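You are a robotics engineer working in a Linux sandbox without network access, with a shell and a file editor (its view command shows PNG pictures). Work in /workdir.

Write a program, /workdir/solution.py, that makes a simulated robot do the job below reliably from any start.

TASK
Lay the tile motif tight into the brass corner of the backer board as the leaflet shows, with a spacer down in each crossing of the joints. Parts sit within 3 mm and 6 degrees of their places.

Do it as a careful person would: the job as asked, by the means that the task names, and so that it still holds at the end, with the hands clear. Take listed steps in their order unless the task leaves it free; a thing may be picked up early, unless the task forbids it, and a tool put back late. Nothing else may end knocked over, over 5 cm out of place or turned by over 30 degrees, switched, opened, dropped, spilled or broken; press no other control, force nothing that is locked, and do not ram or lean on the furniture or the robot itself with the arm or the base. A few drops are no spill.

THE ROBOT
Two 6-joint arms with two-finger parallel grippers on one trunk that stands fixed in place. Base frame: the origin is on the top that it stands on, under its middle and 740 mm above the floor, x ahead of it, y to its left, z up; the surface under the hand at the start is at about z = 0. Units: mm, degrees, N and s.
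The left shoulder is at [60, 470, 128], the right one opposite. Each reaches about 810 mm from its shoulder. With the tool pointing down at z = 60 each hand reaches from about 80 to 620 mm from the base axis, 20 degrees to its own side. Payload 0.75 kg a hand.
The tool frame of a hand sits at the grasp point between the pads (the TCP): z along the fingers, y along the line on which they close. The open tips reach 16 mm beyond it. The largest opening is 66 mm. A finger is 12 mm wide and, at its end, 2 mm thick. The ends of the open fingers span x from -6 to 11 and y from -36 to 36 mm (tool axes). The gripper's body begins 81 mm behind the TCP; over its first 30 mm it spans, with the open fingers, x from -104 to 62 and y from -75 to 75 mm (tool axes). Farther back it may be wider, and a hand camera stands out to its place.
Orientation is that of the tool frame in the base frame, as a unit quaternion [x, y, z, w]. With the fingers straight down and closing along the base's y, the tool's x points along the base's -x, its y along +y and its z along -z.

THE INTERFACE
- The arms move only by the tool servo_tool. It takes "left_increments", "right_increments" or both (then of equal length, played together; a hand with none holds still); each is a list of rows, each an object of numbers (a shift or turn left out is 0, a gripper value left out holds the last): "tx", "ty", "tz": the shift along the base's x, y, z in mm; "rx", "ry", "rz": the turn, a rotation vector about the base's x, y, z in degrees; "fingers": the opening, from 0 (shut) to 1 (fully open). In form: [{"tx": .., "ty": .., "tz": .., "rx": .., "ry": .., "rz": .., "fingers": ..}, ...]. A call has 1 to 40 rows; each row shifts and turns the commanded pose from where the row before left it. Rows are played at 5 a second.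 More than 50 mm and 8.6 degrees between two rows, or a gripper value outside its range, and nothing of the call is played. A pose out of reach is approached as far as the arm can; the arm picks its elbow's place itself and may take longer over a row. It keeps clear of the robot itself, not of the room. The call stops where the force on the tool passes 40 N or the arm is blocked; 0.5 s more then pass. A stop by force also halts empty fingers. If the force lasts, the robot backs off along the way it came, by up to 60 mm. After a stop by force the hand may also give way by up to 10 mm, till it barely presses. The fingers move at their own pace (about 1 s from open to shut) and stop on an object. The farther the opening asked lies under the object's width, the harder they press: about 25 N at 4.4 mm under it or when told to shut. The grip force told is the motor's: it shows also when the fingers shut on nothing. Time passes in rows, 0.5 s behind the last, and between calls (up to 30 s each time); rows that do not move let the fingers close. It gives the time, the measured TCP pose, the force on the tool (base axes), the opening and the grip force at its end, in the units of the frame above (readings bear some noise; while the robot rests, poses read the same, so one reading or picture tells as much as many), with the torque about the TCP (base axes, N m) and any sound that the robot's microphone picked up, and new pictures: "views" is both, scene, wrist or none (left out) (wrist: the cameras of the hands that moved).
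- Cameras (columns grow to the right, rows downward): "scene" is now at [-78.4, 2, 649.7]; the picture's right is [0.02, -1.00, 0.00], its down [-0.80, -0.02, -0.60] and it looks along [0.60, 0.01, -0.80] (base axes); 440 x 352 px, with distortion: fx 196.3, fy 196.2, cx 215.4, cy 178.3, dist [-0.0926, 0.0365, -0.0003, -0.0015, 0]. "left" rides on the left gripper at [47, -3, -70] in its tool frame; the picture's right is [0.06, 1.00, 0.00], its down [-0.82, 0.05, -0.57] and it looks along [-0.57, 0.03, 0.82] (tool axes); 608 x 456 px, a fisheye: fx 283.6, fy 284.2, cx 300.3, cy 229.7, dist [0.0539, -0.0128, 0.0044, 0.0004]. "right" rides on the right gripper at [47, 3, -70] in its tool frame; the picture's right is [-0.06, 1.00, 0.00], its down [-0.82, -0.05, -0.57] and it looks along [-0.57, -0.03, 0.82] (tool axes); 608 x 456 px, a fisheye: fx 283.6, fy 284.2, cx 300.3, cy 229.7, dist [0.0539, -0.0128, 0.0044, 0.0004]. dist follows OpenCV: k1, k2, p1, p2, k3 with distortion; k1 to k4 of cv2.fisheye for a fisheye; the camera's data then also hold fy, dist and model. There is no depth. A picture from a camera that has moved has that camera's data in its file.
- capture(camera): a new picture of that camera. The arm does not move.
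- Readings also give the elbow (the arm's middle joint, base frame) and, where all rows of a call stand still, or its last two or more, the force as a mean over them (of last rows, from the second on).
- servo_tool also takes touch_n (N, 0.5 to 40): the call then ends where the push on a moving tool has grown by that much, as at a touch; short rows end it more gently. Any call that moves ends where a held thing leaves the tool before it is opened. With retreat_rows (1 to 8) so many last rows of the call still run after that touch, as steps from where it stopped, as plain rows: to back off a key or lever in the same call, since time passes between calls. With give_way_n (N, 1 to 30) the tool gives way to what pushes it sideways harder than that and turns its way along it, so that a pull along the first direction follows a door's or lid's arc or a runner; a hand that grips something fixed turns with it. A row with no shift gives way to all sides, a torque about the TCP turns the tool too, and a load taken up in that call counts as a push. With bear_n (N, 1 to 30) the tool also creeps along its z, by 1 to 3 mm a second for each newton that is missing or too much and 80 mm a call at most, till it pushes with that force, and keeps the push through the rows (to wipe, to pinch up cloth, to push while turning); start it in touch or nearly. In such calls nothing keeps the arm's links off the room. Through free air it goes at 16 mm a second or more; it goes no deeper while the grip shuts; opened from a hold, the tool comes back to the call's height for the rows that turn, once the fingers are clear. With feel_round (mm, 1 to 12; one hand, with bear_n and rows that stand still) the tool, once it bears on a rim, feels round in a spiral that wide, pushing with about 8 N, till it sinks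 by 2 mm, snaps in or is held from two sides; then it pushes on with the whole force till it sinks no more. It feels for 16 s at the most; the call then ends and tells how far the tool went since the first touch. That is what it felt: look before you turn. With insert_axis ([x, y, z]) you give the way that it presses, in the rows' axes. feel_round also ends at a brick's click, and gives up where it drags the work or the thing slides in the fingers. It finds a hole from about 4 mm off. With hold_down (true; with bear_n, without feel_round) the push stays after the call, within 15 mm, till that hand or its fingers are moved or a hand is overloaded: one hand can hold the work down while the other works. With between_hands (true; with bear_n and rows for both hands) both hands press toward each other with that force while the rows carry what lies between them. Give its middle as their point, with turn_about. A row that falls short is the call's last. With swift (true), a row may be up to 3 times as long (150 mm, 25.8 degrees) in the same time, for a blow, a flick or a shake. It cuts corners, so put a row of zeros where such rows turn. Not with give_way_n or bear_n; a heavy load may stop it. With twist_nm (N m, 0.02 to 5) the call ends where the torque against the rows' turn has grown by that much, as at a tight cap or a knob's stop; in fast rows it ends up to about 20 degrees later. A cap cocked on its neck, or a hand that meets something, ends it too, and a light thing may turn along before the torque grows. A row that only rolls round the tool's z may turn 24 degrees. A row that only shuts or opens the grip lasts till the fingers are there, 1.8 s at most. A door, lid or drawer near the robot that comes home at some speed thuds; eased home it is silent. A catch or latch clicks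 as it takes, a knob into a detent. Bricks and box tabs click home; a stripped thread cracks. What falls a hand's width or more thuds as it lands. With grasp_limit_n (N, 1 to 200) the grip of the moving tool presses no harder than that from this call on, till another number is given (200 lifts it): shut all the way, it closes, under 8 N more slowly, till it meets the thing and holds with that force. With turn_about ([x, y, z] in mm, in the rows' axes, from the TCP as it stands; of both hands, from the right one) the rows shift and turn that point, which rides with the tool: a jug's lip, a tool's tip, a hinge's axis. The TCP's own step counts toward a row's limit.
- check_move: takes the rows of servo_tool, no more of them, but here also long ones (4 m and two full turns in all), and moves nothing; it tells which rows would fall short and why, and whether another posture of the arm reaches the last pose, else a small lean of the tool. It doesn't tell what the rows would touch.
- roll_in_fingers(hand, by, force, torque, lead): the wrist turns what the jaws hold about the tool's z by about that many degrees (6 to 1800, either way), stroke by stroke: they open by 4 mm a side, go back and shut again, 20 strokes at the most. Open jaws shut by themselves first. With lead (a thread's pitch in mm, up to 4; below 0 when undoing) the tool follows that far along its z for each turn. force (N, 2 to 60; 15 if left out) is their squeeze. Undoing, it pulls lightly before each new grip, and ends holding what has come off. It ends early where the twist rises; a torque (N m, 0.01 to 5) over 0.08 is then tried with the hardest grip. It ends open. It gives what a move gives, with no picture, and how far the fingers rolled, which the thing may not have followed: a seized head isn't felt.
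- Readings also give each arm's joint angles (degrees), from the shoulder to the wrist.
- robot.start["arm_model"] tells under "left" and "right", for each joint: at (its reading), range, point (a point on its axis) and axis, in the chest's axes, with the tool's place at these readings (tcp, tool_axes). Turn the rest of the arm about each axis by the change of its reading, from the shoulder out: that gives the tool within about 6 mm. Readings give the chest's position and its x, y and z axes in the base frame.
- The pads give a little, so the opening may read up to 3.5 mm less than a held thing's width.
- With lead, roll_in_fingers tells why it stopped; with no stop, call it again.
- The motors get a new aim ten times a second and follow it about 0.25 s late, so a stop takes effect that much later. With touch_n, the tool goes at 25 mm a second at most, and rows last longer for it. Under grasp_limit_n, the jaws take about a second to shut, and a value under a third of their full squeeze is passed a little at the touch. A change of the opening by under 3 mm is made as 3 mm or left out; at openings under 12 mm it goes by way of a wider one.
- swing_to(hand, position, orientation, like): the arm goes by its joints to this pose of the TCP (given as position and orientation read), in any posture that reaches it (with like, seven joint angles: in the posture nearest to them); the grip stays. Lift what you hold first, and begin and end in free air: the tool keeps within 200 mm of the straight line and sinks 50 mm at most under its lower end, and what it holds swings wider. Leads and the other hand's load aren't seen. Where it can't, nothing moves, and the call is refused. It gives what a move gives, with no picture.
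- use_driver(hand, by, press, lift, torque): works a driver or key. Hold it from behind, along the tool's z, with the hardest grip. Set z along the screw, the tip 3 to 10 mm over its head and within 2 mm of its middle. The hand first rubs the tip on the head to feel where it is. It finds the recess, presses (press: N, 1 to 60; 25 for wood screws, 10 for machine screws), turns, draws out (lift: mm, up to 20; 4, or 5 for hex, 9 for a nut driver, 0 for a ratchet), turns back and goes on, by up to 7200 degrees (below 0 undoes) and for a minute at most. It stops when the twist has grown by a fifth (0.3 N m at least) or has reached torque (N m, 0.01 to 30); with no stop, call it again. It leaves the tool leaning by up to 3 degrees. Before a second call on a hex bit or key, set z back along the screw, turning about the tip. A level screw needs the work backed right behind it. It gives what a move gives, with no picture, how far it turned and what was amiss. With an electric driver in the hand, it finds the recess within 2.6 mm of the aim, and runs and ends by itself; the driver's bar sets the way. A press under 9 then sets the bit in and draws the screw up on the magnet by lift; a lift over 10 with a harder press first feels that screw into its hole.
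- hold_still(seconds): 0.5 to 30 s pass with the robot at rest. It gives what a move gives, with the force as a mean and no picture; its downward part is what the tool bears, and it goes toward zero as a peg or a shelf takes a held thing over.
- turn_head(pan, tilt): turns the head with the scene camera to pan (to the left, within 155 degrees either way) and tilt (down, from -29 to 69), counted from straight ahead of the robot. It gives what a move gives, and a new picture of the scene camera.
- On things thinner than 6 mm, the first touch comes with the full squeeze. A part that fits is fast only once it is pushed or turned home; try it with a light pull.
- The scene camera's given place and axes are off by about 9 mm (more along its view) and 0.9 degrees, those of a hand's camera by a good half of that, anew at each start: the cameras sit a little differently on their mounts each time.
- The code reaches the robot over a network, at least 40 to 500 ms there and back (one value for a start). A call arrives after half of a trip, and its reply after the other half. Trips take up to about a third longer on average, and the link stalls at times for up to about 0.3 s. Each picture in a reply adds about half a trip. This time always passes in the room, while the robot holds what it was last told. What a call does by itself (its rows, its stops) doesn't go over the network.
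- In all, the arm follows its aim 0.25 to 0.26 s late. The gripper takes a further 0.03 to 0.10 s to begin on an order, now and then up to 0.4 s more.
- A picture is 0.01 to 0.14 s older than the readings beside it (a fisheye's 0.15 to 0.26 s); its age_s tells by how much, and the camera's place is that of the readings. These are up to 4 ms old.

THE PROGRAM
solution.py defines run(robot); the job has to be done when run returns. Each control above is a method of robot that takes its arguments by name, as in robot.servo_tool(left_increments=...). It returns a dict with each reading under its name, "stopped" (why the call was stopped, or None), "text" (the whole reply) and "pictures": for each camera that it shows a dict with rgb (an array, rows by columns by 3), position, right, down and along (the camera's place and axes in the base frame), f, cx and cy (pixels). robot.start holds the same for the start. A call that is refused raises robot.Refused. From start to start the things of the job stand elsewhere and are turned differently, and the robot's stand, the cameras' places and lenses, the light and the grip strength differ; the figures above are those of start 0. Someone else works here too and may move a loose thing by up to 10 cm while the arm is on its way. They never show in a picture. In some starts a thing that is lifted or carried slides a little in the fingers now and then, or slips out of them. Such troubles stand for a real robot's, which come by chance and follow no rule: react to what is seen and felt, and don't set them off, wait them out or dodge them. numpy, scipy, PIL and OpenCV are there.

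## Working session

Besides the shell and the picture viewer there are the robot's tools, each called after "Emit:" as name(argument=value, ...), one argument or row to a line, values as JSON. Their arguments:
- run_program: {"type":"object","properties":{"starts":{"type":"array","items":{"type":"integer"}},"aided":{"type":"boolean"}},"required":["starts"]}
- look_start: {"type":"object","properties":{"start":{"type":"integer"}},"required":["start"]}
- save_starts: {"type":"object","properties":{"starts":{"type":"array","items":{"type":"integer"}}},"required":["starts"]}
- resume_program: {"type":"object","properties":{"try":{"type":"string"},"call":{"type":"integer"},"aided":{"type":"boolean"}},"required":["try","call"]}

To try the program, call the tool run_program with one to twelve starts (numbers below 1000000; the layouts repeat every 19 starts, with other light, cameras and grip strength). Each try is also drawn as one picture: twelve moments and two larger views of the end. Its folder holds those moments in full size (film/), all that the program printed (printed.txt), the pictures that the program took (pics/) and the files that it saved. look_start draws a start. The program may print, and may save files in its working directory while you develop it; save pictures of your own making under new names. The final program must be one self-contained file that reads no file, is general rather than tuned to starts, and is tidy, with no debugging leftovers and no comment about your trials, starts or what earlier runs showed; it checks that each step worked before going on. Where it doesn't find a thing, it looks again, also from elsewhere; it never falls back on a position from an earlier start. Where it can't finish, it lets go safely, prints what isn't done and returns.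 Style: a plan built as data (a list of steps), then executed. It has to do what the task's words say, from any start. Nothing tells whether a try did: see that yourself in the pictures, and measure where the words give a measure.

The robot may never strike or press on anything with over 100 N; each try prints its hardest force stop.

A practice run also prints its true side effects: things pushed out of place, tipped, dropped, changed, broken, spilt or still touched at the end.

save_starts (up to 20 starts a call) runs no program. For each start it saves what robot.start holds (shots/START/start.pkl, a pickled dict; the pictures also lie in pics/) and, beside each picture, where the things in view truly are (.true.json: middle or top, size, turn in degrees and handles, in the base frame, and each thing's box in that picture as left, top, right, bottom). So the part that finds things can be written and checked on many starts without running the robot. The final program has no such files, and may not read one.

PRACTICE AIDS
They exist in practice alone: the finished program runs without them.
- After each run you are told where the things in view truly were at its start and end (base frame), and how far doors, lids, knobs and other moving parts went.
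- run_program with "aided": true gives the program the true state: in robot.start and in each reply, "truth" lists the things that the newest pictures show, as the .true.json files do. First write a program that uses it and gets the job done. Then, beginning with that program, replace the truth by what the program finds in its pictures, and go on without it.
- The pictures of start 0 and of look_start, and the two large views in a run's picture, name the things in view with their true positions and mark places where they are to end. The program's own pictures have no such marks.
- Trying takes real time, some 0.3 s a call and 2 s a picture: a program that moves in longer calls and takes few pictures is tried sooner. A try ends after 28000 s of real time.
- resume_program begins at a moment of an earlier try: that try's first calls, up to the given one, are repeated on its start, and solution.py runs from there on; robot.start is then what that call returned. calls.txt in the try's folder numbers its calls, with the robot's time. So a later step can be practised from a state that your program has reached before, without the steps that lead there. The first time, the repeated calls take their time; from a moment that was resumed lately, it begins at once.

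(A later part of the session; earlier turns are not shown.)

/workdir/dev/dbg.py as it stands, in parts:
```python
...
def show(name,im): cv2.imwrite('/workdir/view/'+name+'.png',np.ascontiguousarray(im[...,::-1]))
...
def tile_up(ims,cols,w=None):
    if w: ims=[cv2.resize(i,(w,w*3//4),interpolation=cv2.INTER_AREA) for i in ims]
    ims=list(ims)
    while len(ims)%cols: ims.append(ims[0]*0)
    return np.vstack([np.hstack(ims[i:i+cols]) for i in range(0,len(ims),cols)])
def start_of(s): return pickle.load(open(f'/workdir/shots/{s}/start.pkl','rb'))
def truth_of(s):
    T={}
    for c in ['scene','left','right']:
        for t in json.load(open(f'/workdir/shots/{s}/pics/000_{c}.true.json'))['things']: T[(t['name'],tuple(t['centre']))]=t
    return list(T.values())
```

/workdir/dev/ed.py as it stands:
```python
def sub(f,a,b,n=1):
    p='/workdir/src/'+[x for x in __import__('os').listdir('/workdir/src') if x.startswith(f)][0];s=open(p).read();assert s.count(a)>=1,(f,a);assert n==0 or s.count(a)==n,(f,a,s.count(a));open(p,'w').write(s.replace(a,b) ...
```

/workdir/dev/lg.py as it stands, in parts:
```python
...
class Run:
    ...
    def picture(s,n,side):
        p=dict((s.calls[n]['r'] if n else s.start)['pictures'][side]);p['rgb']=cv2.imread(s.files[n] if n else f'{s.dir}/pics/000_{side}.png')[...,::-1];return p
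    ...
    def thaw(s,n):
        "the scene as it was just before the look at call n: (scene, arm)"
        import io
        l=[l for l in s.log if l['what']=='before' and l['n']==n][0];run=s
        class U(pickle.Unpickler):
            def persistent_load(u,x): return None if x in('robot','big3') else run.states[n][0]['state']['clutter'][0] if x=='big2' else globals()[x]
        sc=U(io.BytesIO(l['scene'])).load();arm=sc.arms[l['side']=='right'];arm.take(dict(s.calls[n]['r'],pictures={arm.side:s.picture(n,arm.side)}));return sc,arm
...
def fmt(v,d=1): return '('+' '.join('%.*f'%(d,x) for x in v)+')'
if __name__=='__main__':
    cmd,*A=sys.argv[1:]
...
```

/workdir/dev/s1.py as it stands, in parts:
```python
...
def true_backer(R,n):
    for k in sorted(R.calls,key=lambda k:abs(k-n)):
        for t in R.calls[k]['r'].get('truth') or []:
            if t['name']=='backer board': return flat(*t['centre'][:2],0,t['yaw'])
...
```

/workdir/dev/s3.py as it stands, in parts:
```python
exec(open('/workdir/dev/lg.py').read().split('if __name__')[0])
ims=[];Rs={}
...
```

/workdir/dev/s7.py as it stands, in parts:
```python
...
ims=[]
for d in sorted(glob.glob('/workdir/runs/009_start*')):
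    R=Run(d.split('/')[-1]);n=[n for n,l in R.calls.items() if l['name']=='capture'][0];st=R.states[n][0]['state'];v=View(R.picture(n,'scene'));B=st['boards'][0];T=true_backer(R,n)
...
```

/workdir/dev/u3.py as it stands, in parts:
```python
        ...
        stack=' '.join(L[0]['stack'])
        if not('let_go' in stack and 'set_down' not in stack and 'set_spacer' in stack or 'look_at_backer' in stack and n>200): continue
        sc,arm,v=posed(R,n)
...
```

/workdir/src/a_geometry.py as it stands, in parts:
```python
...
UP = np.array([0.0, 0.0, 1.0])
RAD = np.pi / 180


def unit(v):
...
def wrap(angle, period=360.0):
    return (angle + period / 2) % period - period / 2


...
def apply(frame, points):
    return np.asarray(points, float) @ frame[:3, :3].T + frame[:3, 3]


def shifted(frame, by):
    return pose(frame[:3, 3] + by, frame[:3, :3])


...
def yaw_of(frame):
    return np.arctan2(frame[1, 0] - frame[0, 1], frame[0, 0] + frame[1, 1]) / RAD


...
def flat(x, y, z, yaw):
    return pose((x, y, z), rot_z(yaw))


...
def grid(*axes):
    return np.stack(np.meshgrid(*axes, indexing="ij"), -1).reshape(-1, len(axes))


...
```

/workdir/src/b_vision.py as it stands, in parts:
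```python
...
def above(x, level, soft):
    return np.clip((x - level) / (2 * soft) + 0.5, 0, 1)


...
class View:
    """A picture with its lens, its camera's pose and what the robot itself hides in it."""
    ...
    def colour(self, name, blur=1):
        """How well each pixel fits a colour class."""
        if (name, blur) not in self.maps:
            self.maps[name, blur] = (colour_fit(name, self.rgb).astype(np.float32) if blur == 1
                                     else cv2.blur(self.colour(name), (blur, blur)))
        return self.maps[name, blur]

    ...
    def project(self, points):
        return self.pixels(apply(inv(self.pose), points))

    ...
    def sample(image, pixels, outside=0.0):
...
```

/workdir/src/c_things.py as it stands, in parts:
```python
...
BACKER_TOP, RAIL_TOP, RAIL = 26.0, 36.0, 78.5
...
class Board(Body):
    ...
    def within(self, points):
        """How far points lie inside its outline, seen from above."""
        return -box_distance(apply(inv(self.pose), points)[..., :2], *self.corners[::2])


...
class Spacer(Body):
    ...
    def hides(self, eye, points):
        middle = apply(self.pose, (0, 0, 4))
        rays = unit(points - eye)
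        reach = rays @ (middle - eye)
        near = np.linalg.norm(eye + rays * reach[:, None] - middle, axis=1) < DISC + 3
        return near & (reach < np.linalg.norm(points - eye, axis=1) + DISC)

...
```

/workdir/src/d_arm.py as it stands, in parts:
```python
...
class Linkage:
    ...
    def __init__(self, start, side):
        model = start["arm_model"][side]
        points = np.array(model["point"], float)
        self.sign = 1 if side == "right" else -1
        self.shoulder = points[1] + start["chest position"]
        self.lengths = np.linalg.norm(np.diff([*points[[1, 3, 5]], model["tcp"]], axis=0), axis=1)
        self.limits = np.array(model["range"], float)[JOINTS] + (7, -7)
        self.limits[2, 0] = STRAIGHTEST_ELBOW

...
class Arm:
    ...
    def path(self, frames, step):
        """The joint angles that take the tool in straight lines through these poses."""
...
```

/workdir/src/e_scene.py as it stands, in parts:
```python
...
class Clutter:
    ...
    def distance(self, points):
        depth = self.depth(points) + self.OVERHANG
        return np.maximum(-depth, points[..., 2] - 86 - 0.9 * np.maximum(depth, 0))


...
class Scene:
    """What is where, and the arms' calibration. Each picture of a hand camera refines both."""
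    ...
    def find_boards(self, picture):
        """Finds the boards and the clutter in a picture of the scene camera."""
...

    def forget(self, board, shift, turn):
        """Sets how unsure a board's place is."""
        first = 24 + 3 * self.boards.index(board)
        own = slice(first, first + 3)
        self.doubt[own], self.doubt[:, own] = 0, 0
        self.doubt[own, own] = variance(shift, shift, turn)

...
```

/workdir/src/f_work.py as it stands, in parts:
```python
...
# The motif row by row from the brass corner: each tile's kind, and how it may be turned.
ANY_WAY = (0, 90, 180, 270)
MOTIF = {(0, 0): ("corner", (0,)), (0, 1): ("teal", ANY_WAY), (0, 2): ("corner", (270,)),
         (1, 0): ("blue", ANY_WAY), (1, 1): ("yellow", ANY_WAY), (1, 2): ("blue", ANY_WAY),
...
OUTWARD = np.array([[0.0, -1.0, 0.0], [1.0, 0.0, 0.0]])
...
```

View /workdir/view/a.png

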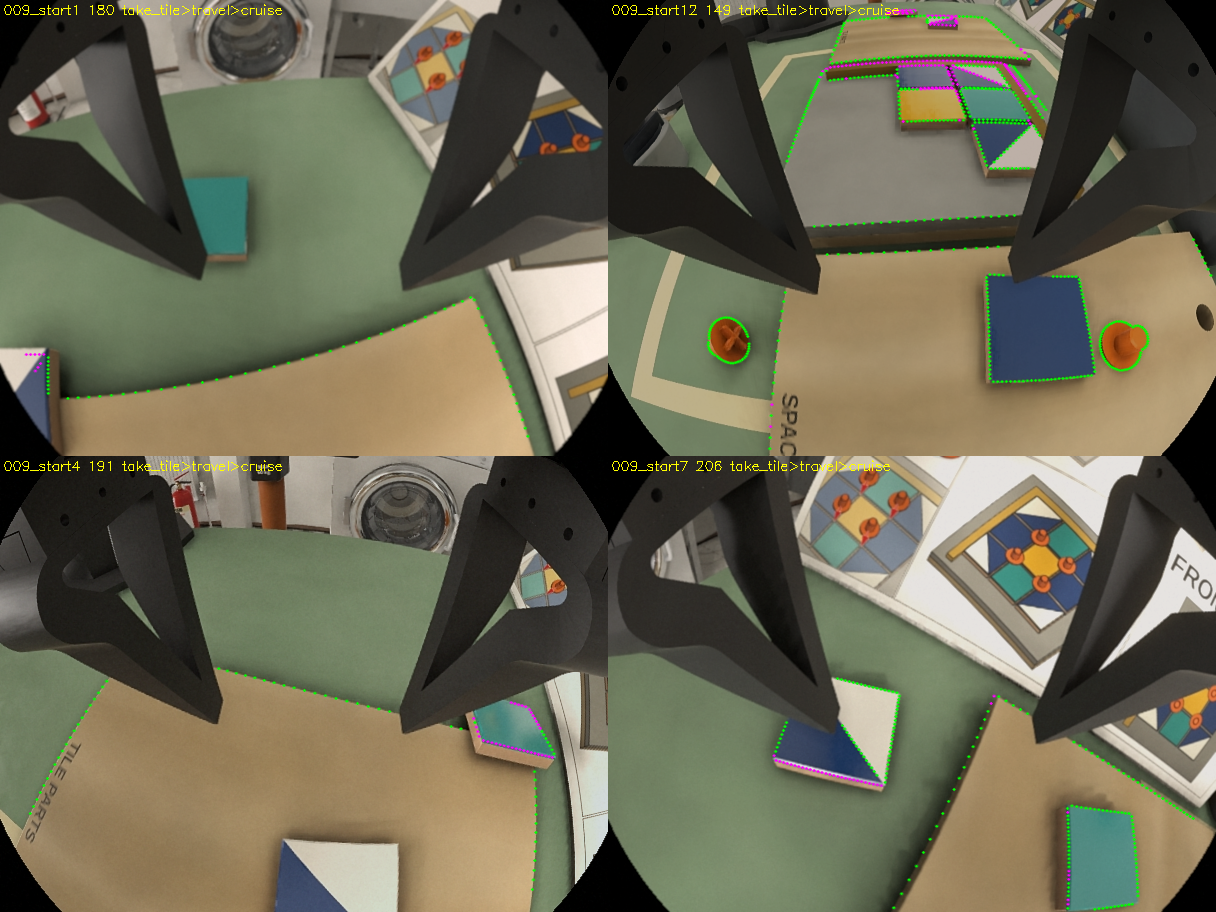

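```bash
cd /workdir && python3 dev/lg.py tr 009:2 246 256 | cut -c1-170; python3 - <<'E'
exec(open('/workdir/dev/lg.py').read().split('if __name__')[0])
R=Run('009:2')
print(R.start['arm_model']['right']['range'])
for n in range(249,256): print(n,R.calls[n]['r']['right_joint angles'],R.calls[n]['r']['text'][:150].replace('\n',' '))
for d in sorted(glob.glob('/workdir/runs/009_start*')):
    R=Run(d.split('/')[-1]);ns=[l['n'] for l in R.log if l['what']=='before' and l['n'] in R.calls and R.calls[l['n']]['stack'][0].startswith('set_spacer')]
    if not ns: continue
    sc,arm=R.thaw(ns[0]);T=sc.tiles;L=np.array([[OUTWARD@T[i,j].local[:3,3] for j in range(3)] for i in range(3)])
    print(d[-7:],'first',fmt(L[0,:,0]+53.5),fmt(L[:,0,1]+53.5),'gaps',fmt((np.diff(L[...,0],axis=0)-50).ravel()),fmt((np.diff(L[...,1],axis=1)-50).ravel()),'skew %.1f'%max(abs(wrap(yaw_of(t.local),90)) for t in T.values()),'calls',ns[0])
E
```

```text
246 r close_on r6 o10.3 g32 F(-0 0 -4) tip(411.8 133.2 44.2) B0/0 sp/r(408.7 133.9 29.5) y30.8 t43.3 56/73 m0.87
247 r cruise r16 o10.3 g33 F(-2 -5 1) tip(-21.9 22.0 78.5) B47/137 sp/r(-26.4 27.0 66.3) y6.0 t14.3 14/54 m0.75
248 r lower r12 o10.3 g33 F(3 3 -1) tip(-33.0 -40.0 51.3) B25/62 sp/r(-40.2 -35.9 40.0) y13.3 t11.4 38/67 m0.86
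249 r lower r40 o10.3 g33 F(0 -1 6) 
250 r lower r40 o10.3 g32 F(2 -2 -0) tip(-41.4 -63.4 51.0) B25/62 sp/r(-48.1 -59.6 39.3) y23.3 t9.6 38/67 m0.86
   !! the right arm stopped short: stopped in row 11 (right hand): the arm was blocked; the commanded pose is now the measured one
251 r free_hand r40 o10.3 g33 F(4 -6 -4) 
   !! the right arm stopped short: stopped in row 3 (right hand): the arm was blocked; the commanded pose is now the measured one
252 r free_hand r40 o10.3 g33 F(5 1 -5) 
   !! the right arm stopped short: out of reach
253 r free_hand r40 o10.3 g33 F(5 5 -4) 
   !! the right arm stopped short: out of reach
254 r free_hand r40 o10.3 g33 F(5 4 -4) 
   !! the right arm stopped short: out of reach
255 r free_hand r40 o10.3 g33 F(0 -0 -2) 
256 r free_hand r17 o10.3 g33 F(-1 0 -4) 
[[-175.0, 175.0], [-104.0, 70.0], [0.0, 0.0], [2.0, 178.0], [-175.0, 175.0], [-105.0, 126.0], [-175.0, 175.0]]
249 [64.0, 20.6, 0.0, 109.3, -166.0, 1.9, 173.8] time_s: 522.2 left_position: [256.1, 443.1, 198.0] left_orientation: [-0.002, 1.0, 0.003, -0.023] left_wrist_force: [1.2, -0.5, 0.6] left_moment: [0.0
250 [64.1, 19.9, 0.0, 108.7, -169.6, -2.5, 165.3] time_s: 526.8 left_position: [256.1, 443.1, 198.3] left_orientation: [-0.002, 1.0, 0.002, -0.022] left_wrist_force: [-0.1, 0.0, 0.5] left_moment: [0.0
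251 [63.9, 19.7, 0.0, 108.8, -163.3, -1.6, 158.7] time_s: 528.0 left_position: [256.1, 443.1, 198.2] left_orientation: [-0.002, 1.0, 0.002, -0.022] left_wrist_force: [0.2, 0.2, -0.1] left_moment: [-0.
252 [63.9, 19.7, 0.0, 108.7, -164.7, -1.5, 160.2] time_s: 529.4 left_position: [256.1, 443.1, 198.2] left_orientation: [-0.002, 1.0, 0.002, -0.022] left_wrist_force: [0.2, 0.6, 0.3] left_moment: [-0.0
253 [63.8, 19.5, 0.0, 108.7, -166.0, -1.1, 161.5] time_s: 530.2 left_position: [256.1, 443.1, 198.1] left_orientation: [-0.002, 1.0, 0.002, -0.022] left_wrist_force: [0.4, 0.3, -0.2] left_moment: [0.0
254 [63.7, 18.8, 0.0, 108.7, -167.0, -1.2, 162.5] time_s: 531.1 left_position: [256.1, 443.1, 198.1] left_orientation: [-0.002, 1.0, 0.002, -0.022] left_wrist_force: [1.1, -0.3, 0.9] left_moment: [-0.
255 [66.4, 15.4, 0.0, 108.4, -47.6, 9.0, 42.4] time_s: 539.9 left_position: [256.1, 443.2, 197.9] left_orientation: [-0.002, 1.0, 0.002, -0.022] left_wrist_force: [0.2, -0.2, 0.6] left_moment: [-0.
_start0 first (-0.2 0.3 0.3) (-0.1 0.9 -0.1) gaps (3.2 4.1 3.2 5.0 3.5 4.2) (3.4 4.5 1.8 4.8 4.1 3.5) skew 1.5 calls 236
_start1 first (-0.6 -0.6 -0.4) (-0.7 -0.3 -0.1) gaps (4.2 4.3 3.9 4.4 4.2 3.7) (3.3 5.2 3.1 4.8 4.3 4.0) skew 0.4 calls 262
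start10 first (-0.1 0.2 -0.3) (0.6 0.1 0.1) gaps (4.4 2.7 3.9 3.5 5.0 4.3) (3.4 3.6 3.6 4.0 3.9 4.2) skew 0.4 calls 230
start12 first (-1.1 -0.2 0.1) (0.6 -0.6 0.1) gaps (4.7 3.6 2.4 4.1 4.5 5.5) (2.1 5.3 3.7 4.4 3.7 4.0) skew 0.5 calls 306
_start2 first (-0.6 -0.4 -0.4) (-0.4 -0.2 0.4) gaps (4.6 3.7 4.4 3.8 4.8 3.8) (4.1 3.9 4.3 3.8 3.5 3.5) skew 0.2 calls 241
_start3 first (-0.1 -0.5 -0.4) (0.4 -0.6 -0.2) gaps (3.8 4.9 3.7 3.2 3.2 4.9) (3.7 3.6 4.1 3.6 4.1 3.8) skew 0.3 calls 252
_start4 first (-0.0 -0.5 -0.4) (-0.3 -0.3 -0.2) gaps (3.8 4.3 4.2 4.0 3.3 3.9) (3.4 4.5 4.5 3.5 3.5 4.6) skew 0.2 calls 270
_start5 first (0.0 -0.5 -0.4) (-1.0 -0.3 0.1) gaps (3.2 4.1 3.5 4.4 4.5 4.8) (4.8 3.9 4.1 4.0 4.2 3.8) skew 0.6 calls 245
_start6 first (0.5 0.1 0.1) (0.5 -0.1 -0.4) gaps (3.2 3.7 3.5 4.3 3.9 4.3) (3.0 4.3 3.7 4.3 4.3 4.0) skew 0.6 calls 224
_start8 first (0.8 -0.1 0.0) (0.9 -0.4 -0.4) gaps (3.2 3.1 3.3 3.4 5.2 4.4) (1.6 5.3 4.5 4.5 4.2 3.9) skew 0.7 calls 236
```

```bash
cd /workdir && python3 dev/lg.py tr 009:1 345 384 | cut -c1-170; python3 dev/s4.py 009 | tail -30
```

```text
345 l cruise r7 o66.0 g0 F(-6 4 -4) tip(-317.8 89.9 165.3) B77/77 co/b(-53.3 53.1 36.0) y0.3 t0.0 25/26
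346 l cruise r11 o66.0 g0 F(4 -1 2) 
347 r cruise r13 o35.9 g0 F(-5 -4 -0) tip(180.3 31.0 71.6) B82/95 sp/l(191.0 27.9 32.9) y10.6 t43.4 53/66 m0.84
348 r take_spac r4 o20.9 g0 F(0 0 2) tip(184.2 31.4 50.8) B48/48 sp/l(191.0 27.9 32.8) y9.6 t43.4 53/66 m0.84
349 r close_on r5 o20.9 g0 F(0 0 2) 
350 r close_on r2 o10.3 g33 F(-2 -1 6) 
351 r close_on r6 o10.3 g33 F(0 1 -4) tip(186.5 30.1 64.4) B42/42 sp/r(191.8 26.6 62.6) y11.0 t52.3 65/73 m0.75
352 r cruise r12 o10.3 g33 F(-3 -1 1) tip(24.5 23.7 74.0) B74/129 sp/r(22.5 23.0 66.0) y0.6 t9.0 65/74 m0.61
353 r lower r7 o10.3 g34 F(-5 -4 -0) tip(26.0 30.4 57.6) B79/127 sp/r(25.1 30.3 49.4) y-0.3 t2.2 43/68 m0.78
354 r lower r4 o10.3 g33 F(-6 -4 -0) tip(27.5 25.7 53.6) B72/126 sp/r(26.8 25.3 45.4) y0.0 t0.1 41/68 m0.82
355 r lower r3 o10.3 g33 F(2 2 -0) tip(26.8 28.2 53.5) B71/125 sp/r(26.2 27.8 45.2) y-0.3 t0.6 40/69 m0.83
356 r set_space r4 o10.3 g33 F(6 4 8) tip(25.4 27.9 49.4) B74/116 sp/r(24.6 27.6 41.2) y-0.5 t1.9 36/69 m0.83
357 r set_space r4 o10.3 g33 F(-7 -3 4) tip(25.6 26.2 48.5) B73/116 sp/r(25.0 25.7 40.3) y-0.2 t0.5 38/69 m0.80
358 r set_space r3 o10.3 g33 F(3 3 1) tip(26.3 25.1 45.2) B70/110 sp/r(25.7 24.6 37.0) y0.1 t0.5 24/69 m0.79
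359 r let_go r2 o22.4 g0 F(1 0 1) 
360 r let_go r8 o22.4 g0 F(0 1 -3) tip(29.4 27.0 64.8) B89/139 sp/b(28.2 26.0 36.3) y-0.0 t0.8 27/87 m0.74
361 r cruise r21 o36.3 g0 F(1 1 3) tip(161.5 -88.7 64.2) B46/63 sp/l(178.1 -75.4 32.8) y40.9 t43.7 44/72 m0.91
362 r cruise r7 o36.3 g0 F(4 5 0) tip(186.3 -79.3 69.0) B24/24 sp/l(177.8 -75.8 32.9) y-40.0 t43.5 44/72 m0.91
363 r take_spac r4 o21.3 g0 F(-1 0 3) tip(186.6 -76.8 49.7) B12/12 sp/l(177.9 -75.8 33.0) y-41.9 t43.6 44/72 m0.91
364 r close_on r5 o21.3 g0 F(1 -0 3) 
365 r close_on r2 o10.6 g33 F(-2 -1 5) 
366 r close_on r6 o10.6 g32 F(0 1 -4) tip(184.8 -77.7 66.3) B23/23 sp/r(177.9 -78.5 63.7) y-41.1 t44.4 68/75 m0.89
367 r cruise r12 o10.6 g34 F(-2 -4 1) tip(-31.9 -25.9 74.2) B52/100 sp/r(-29.4 -27.8 67.4) y0.2 t0.1 60/74 m0.81
368 r lower r7 o10.6 g33 F(0 1 4) tip(-30.3 -27.7 52.5) B24/65 sp/r(-27.8 -29.7 45.8) y0.2 t0.2 66/75 m0.86
369 r lower r3 o10.6 g33 F(1 2 1) tip(-30.5 -26.2 51.6) B22/63 sp/r(-28.0 -28.2 44.9) y0.2 t1.0 66/75 m0.85
370 r set_space r4 o10.6 g33 F(-2 -6 2) tip(-29.8 -25.9 43.4) B20/56 sp/r(-27.2 -27.9 36.7) y-0.4 t0.0 39/75 m0.83
371 r let_go r2 o21.6 g0 F(-3 -6 0) 
372 r let_go r8 o21.6 g0 F(0 0 -5) tip(-29.8 -26.6 63.7) B27/113 sp/b(-27.1 -27.6 36.3) y-0.0 t0.6 85/86 m0.88
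373 r cruise r12 o35.6 g0 F(-0 1 3) tip(217.0 67.2 56.0) B5/6 sp/l(226.4 84.0 23.9) y-0.6 t0.3 23/23 m0.79
374 r take_spac r4 o20.7 g0 F(-1 0 3) tip(223.7 76.7 41.0) B0/0 sp/l(226.5 83.8 23.9) y-0.3 t0.5 23/23 m0.79
375 r close_on r5 o20.7 g0 F(1 0 2) 
376 r close_on r2 o10.3 g33 F(-2 -2 2) 
377 r close_on r6 o10.3 g33 F(-0 0 -4) tip(227.6 85.7 60.2) B0/0 sp/r(229.4 88.7 50.8) y-3.3 t1.5 53/69 m0.85
378 r cruise r14 o10.3 g33 F(0 -0 3) tip(29.6 -30.8 73.9) B52/103 sp/r(31.5 -31.6 66.7) y-3.5 t1.4 57/72 m0.71
379 r lower r7 o10.3 g33 F(1 -0 2) tip(28.2 -22.4 52.4) B40/72 sp/r(30.1 -23.0 45.2) y-1.0 t1.0 60/71 m0.87
380 r lower r3 o10.3 g33 F(1 2 0) tip(25.2 -27.4 52.1) B42/74 sp/r(26.9 -28.0 44.8) y0.0 t0.8 62/71 m0.87
381 r set_space r4 o10.3 g33 F(-3 -5 2) tip(25.1 -25.5 43.8) B33/58 sp/r(26.8 -26.2 36.6) y-0.0 t0.1 37/72 m0.85
382 r let_go r2 o22.4 g0 F(-3 -3 2) 
383 r let_go r8 o22.4 g0 F(-0 0 -4) tip(26.7 -23.4 65.4) B40/95 sp/b(26.6 -26.1 36.5) y-0.0 t0.1 79/89 m0.82
384 r cruise r8 o66.0 g0 F(0 -1 2) tip(0.5 -53.9 51.6) B98/146 te/b(0.1 -54.5 36.0) y0.2 t0.0 88/89
0 355 l prior (11.0 20.2 -40.0) 1st (10.7 19.5 -41.3) last (10.7 19.5 -41.3) m0.79-0.92 err (-0.6 -0.4 0.7 -1.1 -0.3) 1s
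1 267 r prior (9.2 19.4 -40.0) 1st (11.3 18.2 -42.8) last (11.2 18.0 -42.5) m0.88-0.97 err (-0.2 0.1 0.5 -1.4 0.3) 0s
1 301 r prior (10.8 20.1 -40.0) 1st (10.7 19.9 -40.1) last (10.5 19.4 -40.3) m0.86-0.97 err (-0.2 0.2 0.4 0.0 -0.2) 0s
1 316 r prior (9.9 20.2 -40.0) 1st (10.0 19.6 -39.9) last (10.1 19.6 -39.8) m0.79-0.94 err (-0.8 0.6 0.8 0.7 -0.0) 1s
1 351 r prior (9.1 19.2 -40.0) 1st (9.8 18.7 -41.0) last (9.7 18.7 -40.6) m0.73-0.96 err (0.1 0.1 0.8 -1.3 0.1) 2s
1 366 r prior (10.6 19.7 -40.0) 1st (10.4 19.3 -41.1) last (10.4 19.2 -40.9) m0.84-0.96 err (0.7 0.5 0.4 0.8 0.0) 1s
1 377 r prior (9.6 19.4 -40.0) 1st (9.1 19.5 -40.8) last (9.9 20.0 -40.6) m0.72-0.95 err (-0.1 0.3 0.8 1.0 -0.3) 1s
10 235 r prior (10.0 18.6 -40.0) 1st (10.4 17.8 -40.2) last (10.4 18.0 -40.3) m0.79-0.95 err (-0.5 0.1 0.5 2.4 0.2) 1s
10 259 r prior (10.3 19.4 -40.0) 1st (10.8 18.7 -41.9) last (10.7 18.5 -41.6) m0.81-0.93 err (0.1 -0.2 0.7 0.7 -0.1) 2s
10 294 r prior (9.7 20.2 -40.0) 1st (9.9 19.8 -41.1) last (9.9 19.7 -40.8) m0.78-0.96 err (-0.0 0.1 0.2 0.5 -0.2) 2s
10 317 r prior (10.7 20.6 -40.0) 1st (10.8 20.0 -41.0) last (10.9 19.8 -40.9) m0.83-0.97 err (-0.2 -0.3 0.2 0.2 0.5) 1s
10 340 r prior (9.9 20.3 -40.0) 1st (9.9 20.0 -42.2) last (9.9 19.9 -42.1) m0.81-0.95 err (-1.0 -1.0 0.4 0.3 0.0) 1s
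10 372 r prior (10.0 19.1 -40.0) 1st (9.6 18.9 -40.2) last (9.5 18.9 -40.2) m0.77-0.96 err (-1.2 -0.6 0.6 -0.6 -0.7) 0s
12 310 r prior (8.8 18.3 -40.0) 1st (10.9 17.7 -41.5) last (10.8 17.5 -41.2) m0.91-0.94 err (-0.8 0.0 0.2 -0.2 0.7) 0s
12 343 r prior (8.7 19.3 -40.0) 1st (9.6 19.0 -40.8) last (9.6 18.9 -40.5) m0.79-0.95 err (-0.5 -0.6 0.4 -0.0 -0.1) 0s
12 354 r prior (10.5 18.6 -40.0) 1st (10.2 18.5 -40.5) last (10.3 18.4 -40.3) m0.83-0.96 err (0.4 -0.5 0.4 -0.5 0.4) 1s
12 364 r prior (10.5 18.5 -40.0) 1st (10.2 18.4 -40.4) last (10.1 18.5 -40.5) m0.87-0.97 err (-0.5 -0.3 0.6 -1.3 -0.2) 0s
2 246 r prior (9.3 21.4 -40.0) 1st (9.8 20.4 -41.9) last (9.8 20.5 -42.2) m0.71-0.96 err (0.4 -0.6 -0.2 1.1 0.2) 2s
3 256 l prior (10.7 20.0 -40.0) 1st (10.5 19.9 -40.1) last (10.8 19.4 -39.2) m0.88-0.93 err (1.1 -0.3 0.5 -1.8 -0.5) 1s
3 310 l prior (9.4 19.5 -40.0) 1st (9.5 18.8 -50.8) last (9.2 19.6 -39.9) m0.81-0.96 err (2.1 -0.1 -0.1 5.6 -0.2) 1s
4 274 r prior (9.7 20.2 -40.0) 1st (10.0 19.4 -43.5) last (9.9 19.4 -43.4) m0.76-0.95 err (-0.8 0.7 0.3 0.6 -1.0) 0s
4 285 r prior (10.2 19.0 -40.0) 1st (9.6 19.3 -39.9) last (9.8 19.1 -39.8) m0.87-0.97 err (-0.1 -0.2 -0.4 -0.4 0.1) 0s
4 326 l prior (8.9 19.1 -40.0) 1st (10.1 18.8 -39.2) last (10.0 18.7 -39.2) m0.76-0.95 err (-0.1 -1.2 0.1 0.3 -0.4) 2s
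4 360 l prior (10.6 19.3 -40.0) 1st (10.0 20.1 -41.3) last (10.3 19.9 -41.1) m0.76-0.88 err (0.4 -0.4 0.3 4.0 0.6) 2s
4 381 l prior (9.8 20.2 -40.0) 1st (10.3 19.3 -40.1) last (10.4 19.3 -40.2) m0.79-0.95 err (-0.7 -0.2 0.8 -0.7 1.0) 2s
5 250 r prior (11.2 18.6 -40.0) 1st (10.5 18.2 -40.4) last (10.6 18.1 -40.3) m0.81-0.94 err (0.4 0.9 0.1 -1.2 0.3) 1s
5 262 r prior (9.8 20.0 -40.0) 1st (10.0 19.3 -39.8) last (10.1 19.3 -39.7) m0.74-0.97 err (0.6 -0.1 0.0 -1.6 0.6) 1s
6 228 r prior (10.0 20.1 -40.0) 1st (10.5 19.8 -42.7) last (7.1 21.7 -29.0) m0.84-0.92 err (-0.0 0.1 0.4 4.1 -0.5) 1s
8 240 r prior (10.2 20.5 -40.0) 1st (10.8 19.9 -42.9) last (10.6 20.1 -42.8) m0.68-0.92 err (-0.6 0.8 0.3 1.4 -0.9) 2s
median abs [ 0.42  0.29  0.43  0.92  0.35] 90% [ 1.05  0.85  0.90  2.26  0.75] mean [-0.15 -0.06  0.43  0.32  0.05]
```

```bash
cd /workdir && ls shots | head -50 | tr '\n' ' '; cat dev/s8.py; python3 dev/lg.py tr 009:9 1 10 | cut -c1-150; python3 dev/lg.py im 009:9@4,5,9,10
```

```text
0 1 10 11 12 13 14 15 16 17 18 2 3 4 5 6 7 8 9 exec(open('/workdir/dev/s1.py').read().split('\nif __name__')[0])
for d in sorted(glob.glob('/workdir/runs/00[89]_start*')):
    R=Run(d.split('/')[-1]);n=[n for n,l in R.calls.items() if l['name']=='capture'][0]
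    class Rb: start=dict(R.start,pictures={d:R.picture(0,d) for d in('left','right')})
    sc=Scene(Rb);p=R.picture(n,'scene');sc.find_boards(p);view=View(p);T=true_backer(R,n)
    points = grid(*[np.linspace(-105, 105, 71)] * 2, [RAIL_TOP - 3]);rgb = view.sample(view.rgb, view.project(apply(sc.backer.pose, points))) + 8;w=above(np.log(rgb[:, 0] / rgb[:, 2]), 0.7, 0.15)
    print(d[-7:],'%.0f'%wrap(yaw_of(sc.backer.pose)-yaw_of(T)),fmt((w@points)[:2]/w.sum(),0),'%.0f'%w.sum(),end=' | ')
print()
for run,n in(('009:12',17),('009:12',191),('009:12',220),('009:12',237),('009:3',140),('009:7',67)):
    R=Run(run);l=R.calls[n];d=[k for k in l['kw'] if 'incr' in k][0];side=d.split('_')[0];rows=l['kw'][d];r=l['r']
    m=max(k for k in R.states if k<n);st=R.states[m][-1]['state'];h=[t for t in st['things'] if t[3]==side]
    print(run,n,len(rows),l['kw'].get('swift'),'at',fmt(r[side+'_position'],0),'open',r[side+'_opening'],'grip before',R.calls[n-1]['r'][side+'_grip_force'],'local',h and fmt((inv(st['arms'][side]['pose'])@h[0][2])[:3,3]),'dt %.1f'%(r['time_s']-R.calls[n-1]['r']['time_s']),r['text'].split('\n')[-1][-60:] if 'thud' in r['text'] else '')
    print('    tz',fmt([x['tz'] for x in rows],0),'xy',fmt([np.hypot(x['tx'],x['ty']) for x in rows],0))
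    T={(t['name'],tuple(t['centre'])):t for k in range(n,n+14) for t in R.calls[k]['r'].get('truth') or [] if t['name'].endswith(' tile')}
    t=min(T.values(),key=lambda t:np.linalg.norm(np.subtract(t['centre'],r[side+'_position'])[:2]));print('    nearest tile after',t['centre'],t.get('tilt'))
1 l park r13 o66.0 g0 F(5 -2 2) 
2 r park r9 o66.0 g0 F(4 1 3) 
4 r cruise r17 o66.0 g0 F(-4 -12 -5) tip(-4.0 -23.9 161.4) B129/166 bl/l(-11.1 -175.0 32.3) y2.6 t3.8 47/52
5 r cruise r13 o66.0 g0 F(4 4 2) tip(-29.1 -324.5 160.1) B21/33 te/l(3.2 -337.5 31.2) y4.3 t5.1 59/59
6 r cruise r8 o66.0 g0 F(-5 -2 -1) tip(89.1 -325.4 159.6) B38/39 te/l(-0.0 -335.1 31.2) y4.2 t5.1 59/59
7 r cruise r8 o66.0 g0 F(-8 -3 -3) tip(195.9 -311.6 161.0) B1/2 sp/l(223.0 -348.0 10.6) y37.0 t54.4 17/19 m0.62
8 r cruise r11 o66.0 g0 F(4 0 2) 
9 l cruise r15 o66.0 g0 F(-3 7 -3) tip(-16.4 26.8 167.5) B136/201 co/l(-63.8 162.0 21.7) y-31.4 t0.1 0/67
10 l cruise r11 o66.0 g0 F(3 -4 2) tip(-74.7 253.4 163.6) B69/120 ye/l(-107.8 277.0 21.3) y-6.6 t0.1 65/65
```

View /workdir/view/a.png

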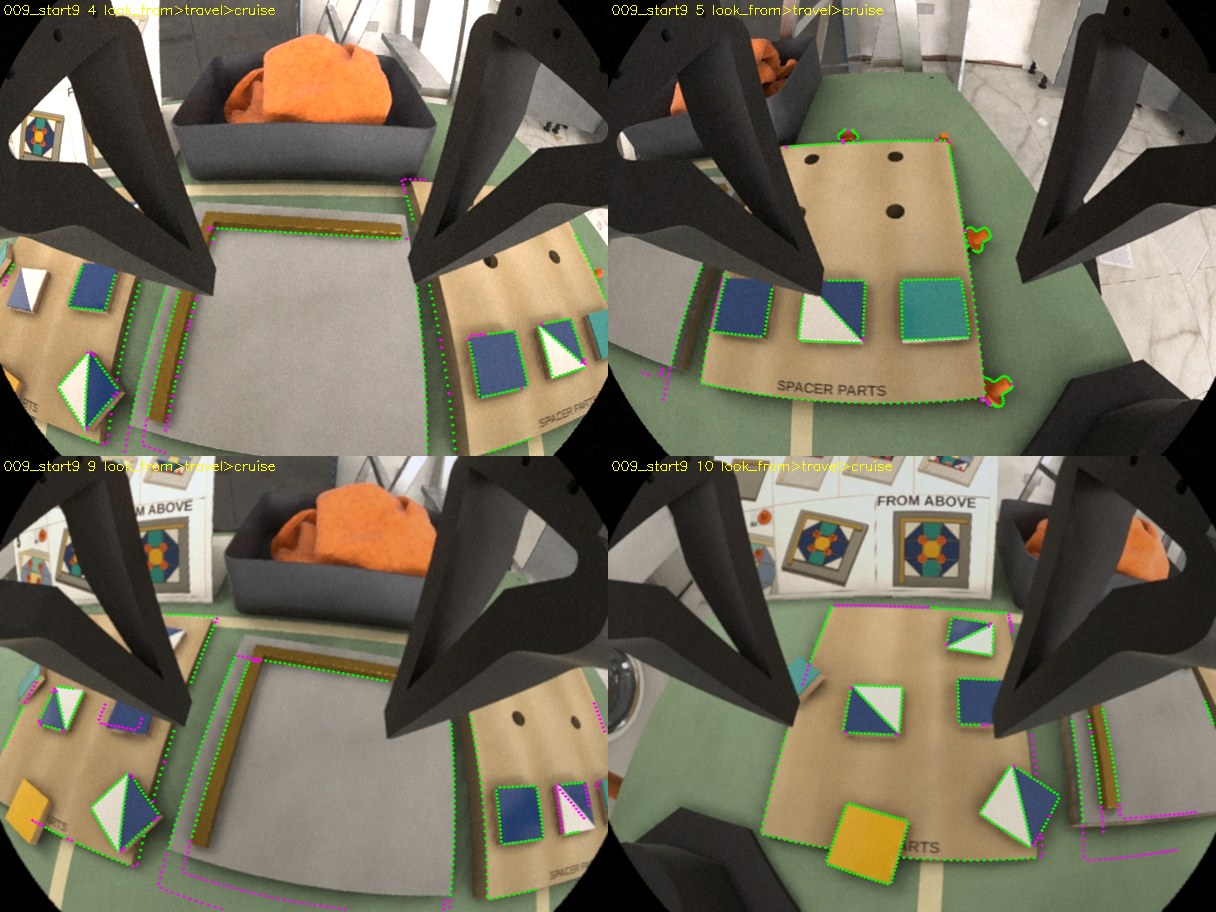

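```bash
cd /workdir && cat > dev/u4.py <<'E'
# backer finding on scene pictures
exec(open('/workdir/dev/s1.py').read().split('\nif __name__')[0])
import time
C=[]
for d in sorted(glob.glob('/workdir/runs/0*_start*')):
    if not os.path.exists(d+'/log.pkl') or d.split('/')[-1]<'008': continue
    R=Run(d.split('/')[-1]);n=[n for n,l in R.calls.items() if l['name']=='capture'][0];T=true_backer(R,n)
    if T is not None: C.append((d.split('/')[-1],R.picture(n,'scene'),T,dict(R.start,pictures={d:R.picture(0,d) for d in('left','right')})))
for s in range(19):
    st=start_of(s);t=[t for t in truth_of(s) if t['name']=='backer board'][0];C.append(('shot%d'%s,st['pictures']['scene'],flat(*t['centre'][:2],0,t['yaw']),st))
if __name__=='__main__':
  for name,p,T,st in C:
    class Rb: start=st
    sc=Scene(Rb);t0=time.time()
    try: sc.find_boards(p)
    except Trouble as e: print(name,e)
    print(name,fmt((sc.backer.position-T[:3,3])[:2],0),'%.0f'%wrap(yaw_of(sc.backer.pose)-yaw_of(T)),'%d/%d'%(sc.rails.seen,sc.rails.expected),end=' | ')
  print(time.time()-t0)
E
python3 dev/u4.py
python3 - <<'E'
exec(open('/workdir/dev/u4.py').read().split('\nif __name__')[0])
ims=[]
for name,p,T,st in C[:13:2]+[c for c in C if c[0]=='009_start9']:
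    v=View(p);g=grid(*[np.arange(-150,150,1.5)]*2,[30]).reshape(200,200,3);uv=v.project(apply(T,g))
    ims.append(np.vstack([np.clip(v.sample(v.rgb,uv),0,255),255*np.stack([v.sample(v.colour(c),uv) for c in('yellow','grey','wood')],-1)]).astype('uint8'))
show('a',tile_up(ims,4))
E
```

```text
008_start0 (-11 2) -1 0/0 | 008_start1 (-18 5) 1 0/0 | 008_start10 (-4 -9) -1 0/0 | 008_start6 (5 6) 0 0/0 | 009_start0 (-11 2) -1 0/0 | 009_start1 (-18 5) 1 0/0 | 009_start10 (-4 -9) -1 0/0 | 009_start12 (0 11) -1 0/0 | 009_start2 (8 12) 0 0/0 | 009_start3 (2 6) 0 0/0 | 009_start4 (-5 11) 0 0/0 | 009_start5 (-5 2) -1 0/0 | 009_start6 (5 6) 0 0/0 | 009_start7 (-25 -9) 0 0/0 | 009_start8 (-1 -10) -0 0/0 | 009_start9 (-11 13) -0 0/0 | shot0 (-11 2) -1 0/0 | shot1 (-18 5) 1 0/0 | shot2 (8 12) 0 0/0 | shot3 (2 6) 0 0/0 | shot4 (-5 11) 0 0/0 | shot5 (-5 2) -0 0/0 | shot6 (5 6) 0 0/0 | shot7 (-25 -9) 0 0/0 | shot8 (-1 -10) -0 0/0 | shot9 (-11 12) -0 0/0 | shot10 (-13 -9) -1 0/0 | shot11 (-19 5) 0 0/0 | shot12 (-1 11) 1 0/0 | shot13 (10 10) 1 0/0 | shot14 (3 3) 2 0/0 | shot15 (-6 -6) 0 0/0 | shot16 (-14 14) 0 0/0 | shot17 (-25 11) 1 0/0 | shot18 (-6 14) 1 0/0 | 0.5407047271728516
```

View /workdir/view/a.png

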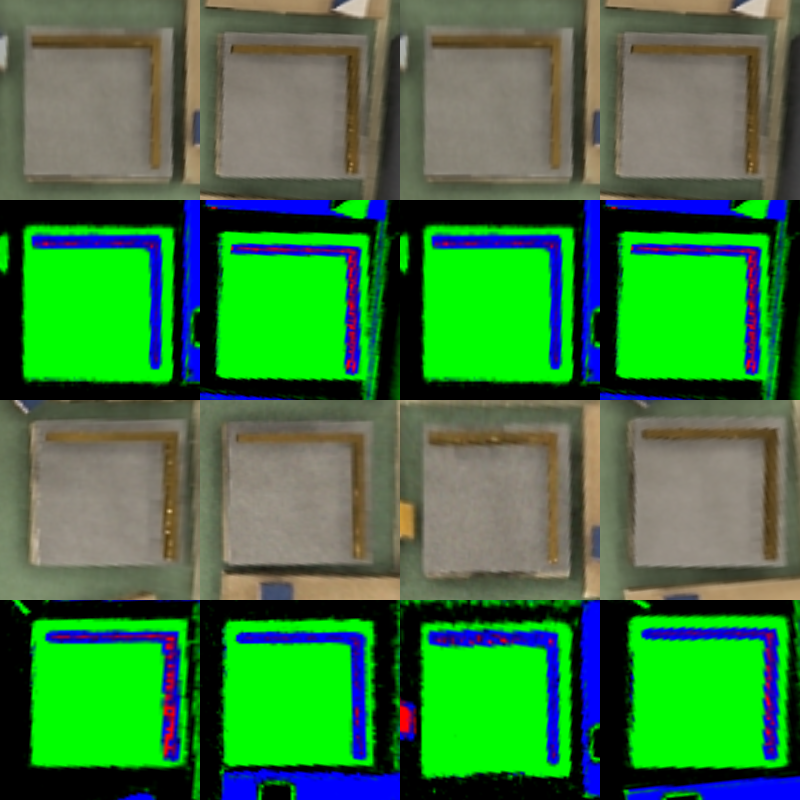

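```bash
cd /workdir && python3 - <<'E'
exec(open('/workdir/dev/u4.py').read().split('\nif __name__')[0])
for name,p,T,st in C[4:]:
    class Rb: start=st
    sc=Scene(Rb);sc.find_boards(p);view=View(p)
    points = grid(*[np.linspace(-102, 102, 69)] * 2, [RAIL_TOP - 3]);uv=view.project(apply(sc.backer.pose, points))
    rgb = view.sample(view.rgb, uv) + 8;w=above(np.log(rgb[:, 0] / rgb[:, 2]), 0.7, 0.15);w2=1-view.sample(view.colour('grey'),uv)
    print(name[-7:],fmt((w@points)[:2]/w.sum(),0),'%.0f'%w.sum(),fmt((w2@points)[:2]/w2.sum(),0),'%.0f'%w2.sum(),'%.2f'%sc.backer.share)
E
```

```text
_start0 (-59 31) 331 (-49 37) 702 0.76
_start1 (-36 54) 379 (-42 44) 616 0.52
start10 (-29 45) 422 (-30 43) 766 0.75
start12 (-32 51) 381 (-32 48) 772 0.73
_start2 (-26 62) 436 (-33 50) 782 0.72
_start3 (-32 57) 508 (-38 49) 714 0.74
_start4 (-32 49) 295 (-33 49) 761 0.76
_start5 (-31 52) 329 (-32 49) 740 0.74
_start6 (-49 29) 341 (-45 32) 836 0.76
_start7 (-31 56) 426 (-33 52) 793 0.73
_start8 (-28 39) 449 (-32 35) 767 0.75
_start9 (-88 15) 156 (-51 -29) 569 0.65
shot0 (-59 31) 333 (-50 37) 701 0.76
shot1 (-36 55) 375 (-42 45) 620 0.53
shot2 (-27 61) 448 (-34 50) 780 0.72
shot3 (-32 58) 508 (-38 48) 728 0.75
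shot4 (-30 51) 292 (-34 48) 776 0.75
shot5 (-31 53) 339 (-32 51) 754 0.75
shot6 (-52 26) 354 (-46 31) 863 0.70
shot7 (-31 56) 421 (-33 52) 785 0.73
shot8 (-29 39) 447 (-32 34) 771 0.75
shot9 (-88 14) 155 (-52 -29) 577 0.65
shot10 (-29 55) 426 (-30 52) 757 0.70
shot11 (-30 58) 405 (-36 51) 767 0.75
shot12 (-30 54) 383 (-30 51) 778 0.66
shot13 (-37 37) 272 (-34 40) 755 0.72
shot14 (-32 49) 152 (-49 33) 524 0.46
shot15 (-29 55) 462 (-31 51) 800 0.70
shot16 (-27 47) 297 (-28 45) 780 0.74
shot17 (-30 55) 357 (-31 51) 846 0.72
shot18 (-54 28) 425 (-49 33) 777 0.75
```

```bash
cd /workdir && python3 - <<'E'
exec(open('/workdir/dev/ed.py').read())
sub('e','''        points = grid(*[np.linspace(-105, 105, 71)] * 2, [RAIL_TOP - 3])
        rgb = view.sample(view.rgb, view.project(apply(self.backer.pose, points))) + 8
        x, y, _ = above(np.log(rgb[:, 0] / rgb[:, 2]), 0.7, 0.15) @ points
        self.backer.pose = self.backer.pose @ flat(0, 0, 0, 90 * (np.arctan2(y, x) / RAD // 90 - 1))
        self.clutter''','''        self.find_corner(view)
        self.clutter''')
sub('e','''    def forget(self, board, shift, turn):''','''    def find_corner(self, view):
        """Turns and shifts the backer till the picture is grey just where no rail lies on it."""
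        local = grid(*[np.arange(-123, 124, 6)] * 2, [BACKER_TOP + 3])
        points = apply(self.backer.pose, local)
        signs = np.where((self.backer.within(points) > 0) & (self.rails.distance(points) > 0), 1, -1)
        shifts = range(-42, 43, 3)
        self.backer.pose = max(
            (self.backer.pose @ flat(x, y, 0, turn) for x, y, turn in grid(shifts, shifts, ANY_WAY)),
            key=lambda frame: view.sample(view.colour("grey"), view.project(apply(frame, local))) @ signs)

    def forget(self, board, shift, turn):''')
sub('f','''ANY_WAY = (0, 90, 180, 270)
''','')
sub('a','''RAD = np.pi / 180
''','''RAD = np.pi / 180
ANY_WAY = (0, 90, 180, 270)
''')
E
python3 dev/u4.py
```

```text
008_start0 (1 -1) -1 0/0 | 008_start1 (-30 4) 91 0/0 | 008_start10 (-7 -9) -1 0/0 | 008_start6 (8 3) 0 0/0 | 009_start0 (1 -1) -1 0/0 | 009_start1 (-30 4) 91 0/0 | 009_start10 (-7 -9) -1 0/0 | 009_start12 (6 14) -1 0/0 | 009_start2 (-16 12) 90 0/0 | 009_start3 (14 8) 0 0/0 | 009_start4 (1 11) 0 0/0 | 009_start5 (1 3) -1 0/0 | 009_start6 (8 3) 0 0/0 | 009_start7 (-19 -9) 0 0/0 | 009_start8 (11 -13) -0 0/0 | 009_start9 (-11 16) 90 0/0 | shot0 (1 -1) -1 0/0 | shot1 (-30 4) 91 0/0 | shot2 (-16 12) 90 0/0 | shot3 (14 8) 0 0/0 | shot4 (1 11) 0 0/0 | shot5 (1 3) -0 0/0 | shot6 (5 3) 0 0/0 | shot7 (-19 -9) 0 0/0 | shot8 (8 -13) -0 0/0 | shot9 (-11 15) 90 0/0 | shot10 (-7 -9) -1 0/0 | shot11 (-43 4) 90 0/0 | shot12 (5 14) 1 0/0 | shot13 (7 6) 1 0/0 | shot14 (-3 6) 92 0/0 | shot15 (0 -6) 0 0/0 | shot16 (-20 14) 0 0/0 | shot17 (-22 11) 1 0/0 | shot18 (-3 14) 1 0/0 | 0.824420690536499
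```

```bash
cd /workdir && python3 - <<'E'
exec(open('/workdir/dev/u4.py').read().split('\nif __name__')[0])
ims=[]
for name,p,T,st in [c for c in C if c[0] in('009_start9','009_start1','009_start2','shot14')]:
    v=View(p);g=grid(*[np.arange(-150,150,1.2)]*2,[30]).reshape(250,250,3);uv=v.project(apply(T,g))
    ims.append(np.vstack([np.clip(v.sample(v.rgb,uv),0,255),255*np.stack([v.sample(v.colour(c),uv) for c in('yellow','grey','wood')],-1)]).astype('uint8'))
show('a',tile_up(ims,4))
E
```

```text
(no output)
```

View /workdir/view/a.png

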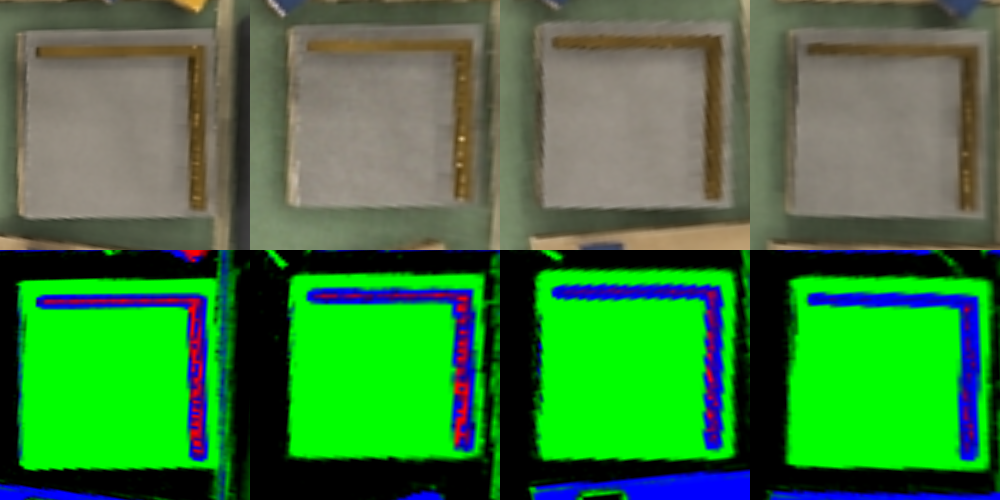

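```bash
cd /workdir && python3 - <<'E'
exec(open('/workdir/dev/ed.py').read())
s=open('src/e_scene.py').read()
a=s.index('    def find_corner');b=s.index('    def forget')
s=s[:a]+'''    def find_corner(self, view):
        """Turns and shifts the backer till the picture is grey just where no rail hides it."""
        first, found = self.backer.pose, []
        points = apply(first, grid(*[np.arange(-120, 121, 4)] * 2, [BACKER_TOP]))
        shifts = grid(*[np.arange(-42, 43, 3)] * 2, [0])
        grey = view.sample(view.colour("grey"), view.project(points + shifts[:, None]))
        for turn in ANY_WAY:
            self.backer.pose = first @ flat(0, 0, 0, turn)
            scores = grey @ np.where(self.rails.hides(view.eye, points), -3, np.sign(self.backer.within(points)))
            found.append((scores.max(), shifted(self.backer.pose, shifts[scores.argmax()])))
        self.backer.pose = max(found, key=lambda pair: pair[0])[1]

'''+s[b:]
open('src/e_scene.py','w').write(s.replace("        self.backer.pose = max(found, key=lambda pair: pair[0])[1]\n\n    def forget","        print(np.diff(np.sort([f[0] for f in found]))[-1].round(),end=' ')\n        self.backer.pose = max(found, key=lambda pair: pair[0])[1]\n\n    def forget"))
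E
python3 dev/u4.py; sed -i '/print(np.diff(np.sort/d' src/e_scene.py
```

```text
221.0 008_start0 (4 2) -1 0/0 | 149.0 008_start1 (0 5) 1 0/0 | 258.0 008_start10 (-7 -9) -1 0/0 | 231.0 008_start6 (8 6) 0 0/0 | 222.0 009_start0 (4 2) -1 0/0 | 150.0 009_start1 (0 5) 1 0/0 | 257.0 009_start10 (-7 -9) -1 0/0 | 171.0 009_start12 (6 11) -1 0/0 | 190.0 009_start2 (20 12) 0 0/0 | 221.0 009_start3 (17 6) 0 0/0 | 291.0 009_start4 (1 11) 0 0/0 | 294.0 009_start5 (1 2) -1 0/0 | 231.0 009_start6 (8 6) 0 0/0 | 272.0 009_start7 (-16 -9) 0 0/0 | 196.0 009_start8 (14 -10) -0 0/0 | 203.0 009_start9 (22 13) -0 0/0 | 218.0 shot0 (4 2) -1 0/0 | 143.0 shot1 (0 5) 1 0/0 | 188.0 shot2 (20 12) 0 0/0 | 226.0 shot3 (17 6) 0 0/0 | 281.0 shot4 (1 11) 0 0/0 | 289.0 shot5 (1 2) -0 0/0 | 221.0 shot6 (8 6) 0 0/0 | 270.0 shot7 (-16 -9) 0 0/0 | 190.0 shot8 (14 -10) -0 0/0 | 193.0 shot9 (22 12) -0 0/0 | 246.0 shot10 (-7 -9) -1 0/0 | 182.0 shot11 (-7 5) 0 0/0 | 143.0 shot12 (5 11) 1 0/0 | 222.0 shot13 (7 7) 1 0/0 | 152.0 shot14 (27 6) 2 0/0 | 275.0 shot15 (0 -6) 0 0/0 | 209.0 shot16 (-17 14) 0 0/0 | 173.0 shot17 (-19 8) 1 0/0 | 270.0 shot18 (0 14) 1 0/0 | 0.7165131568908691
```

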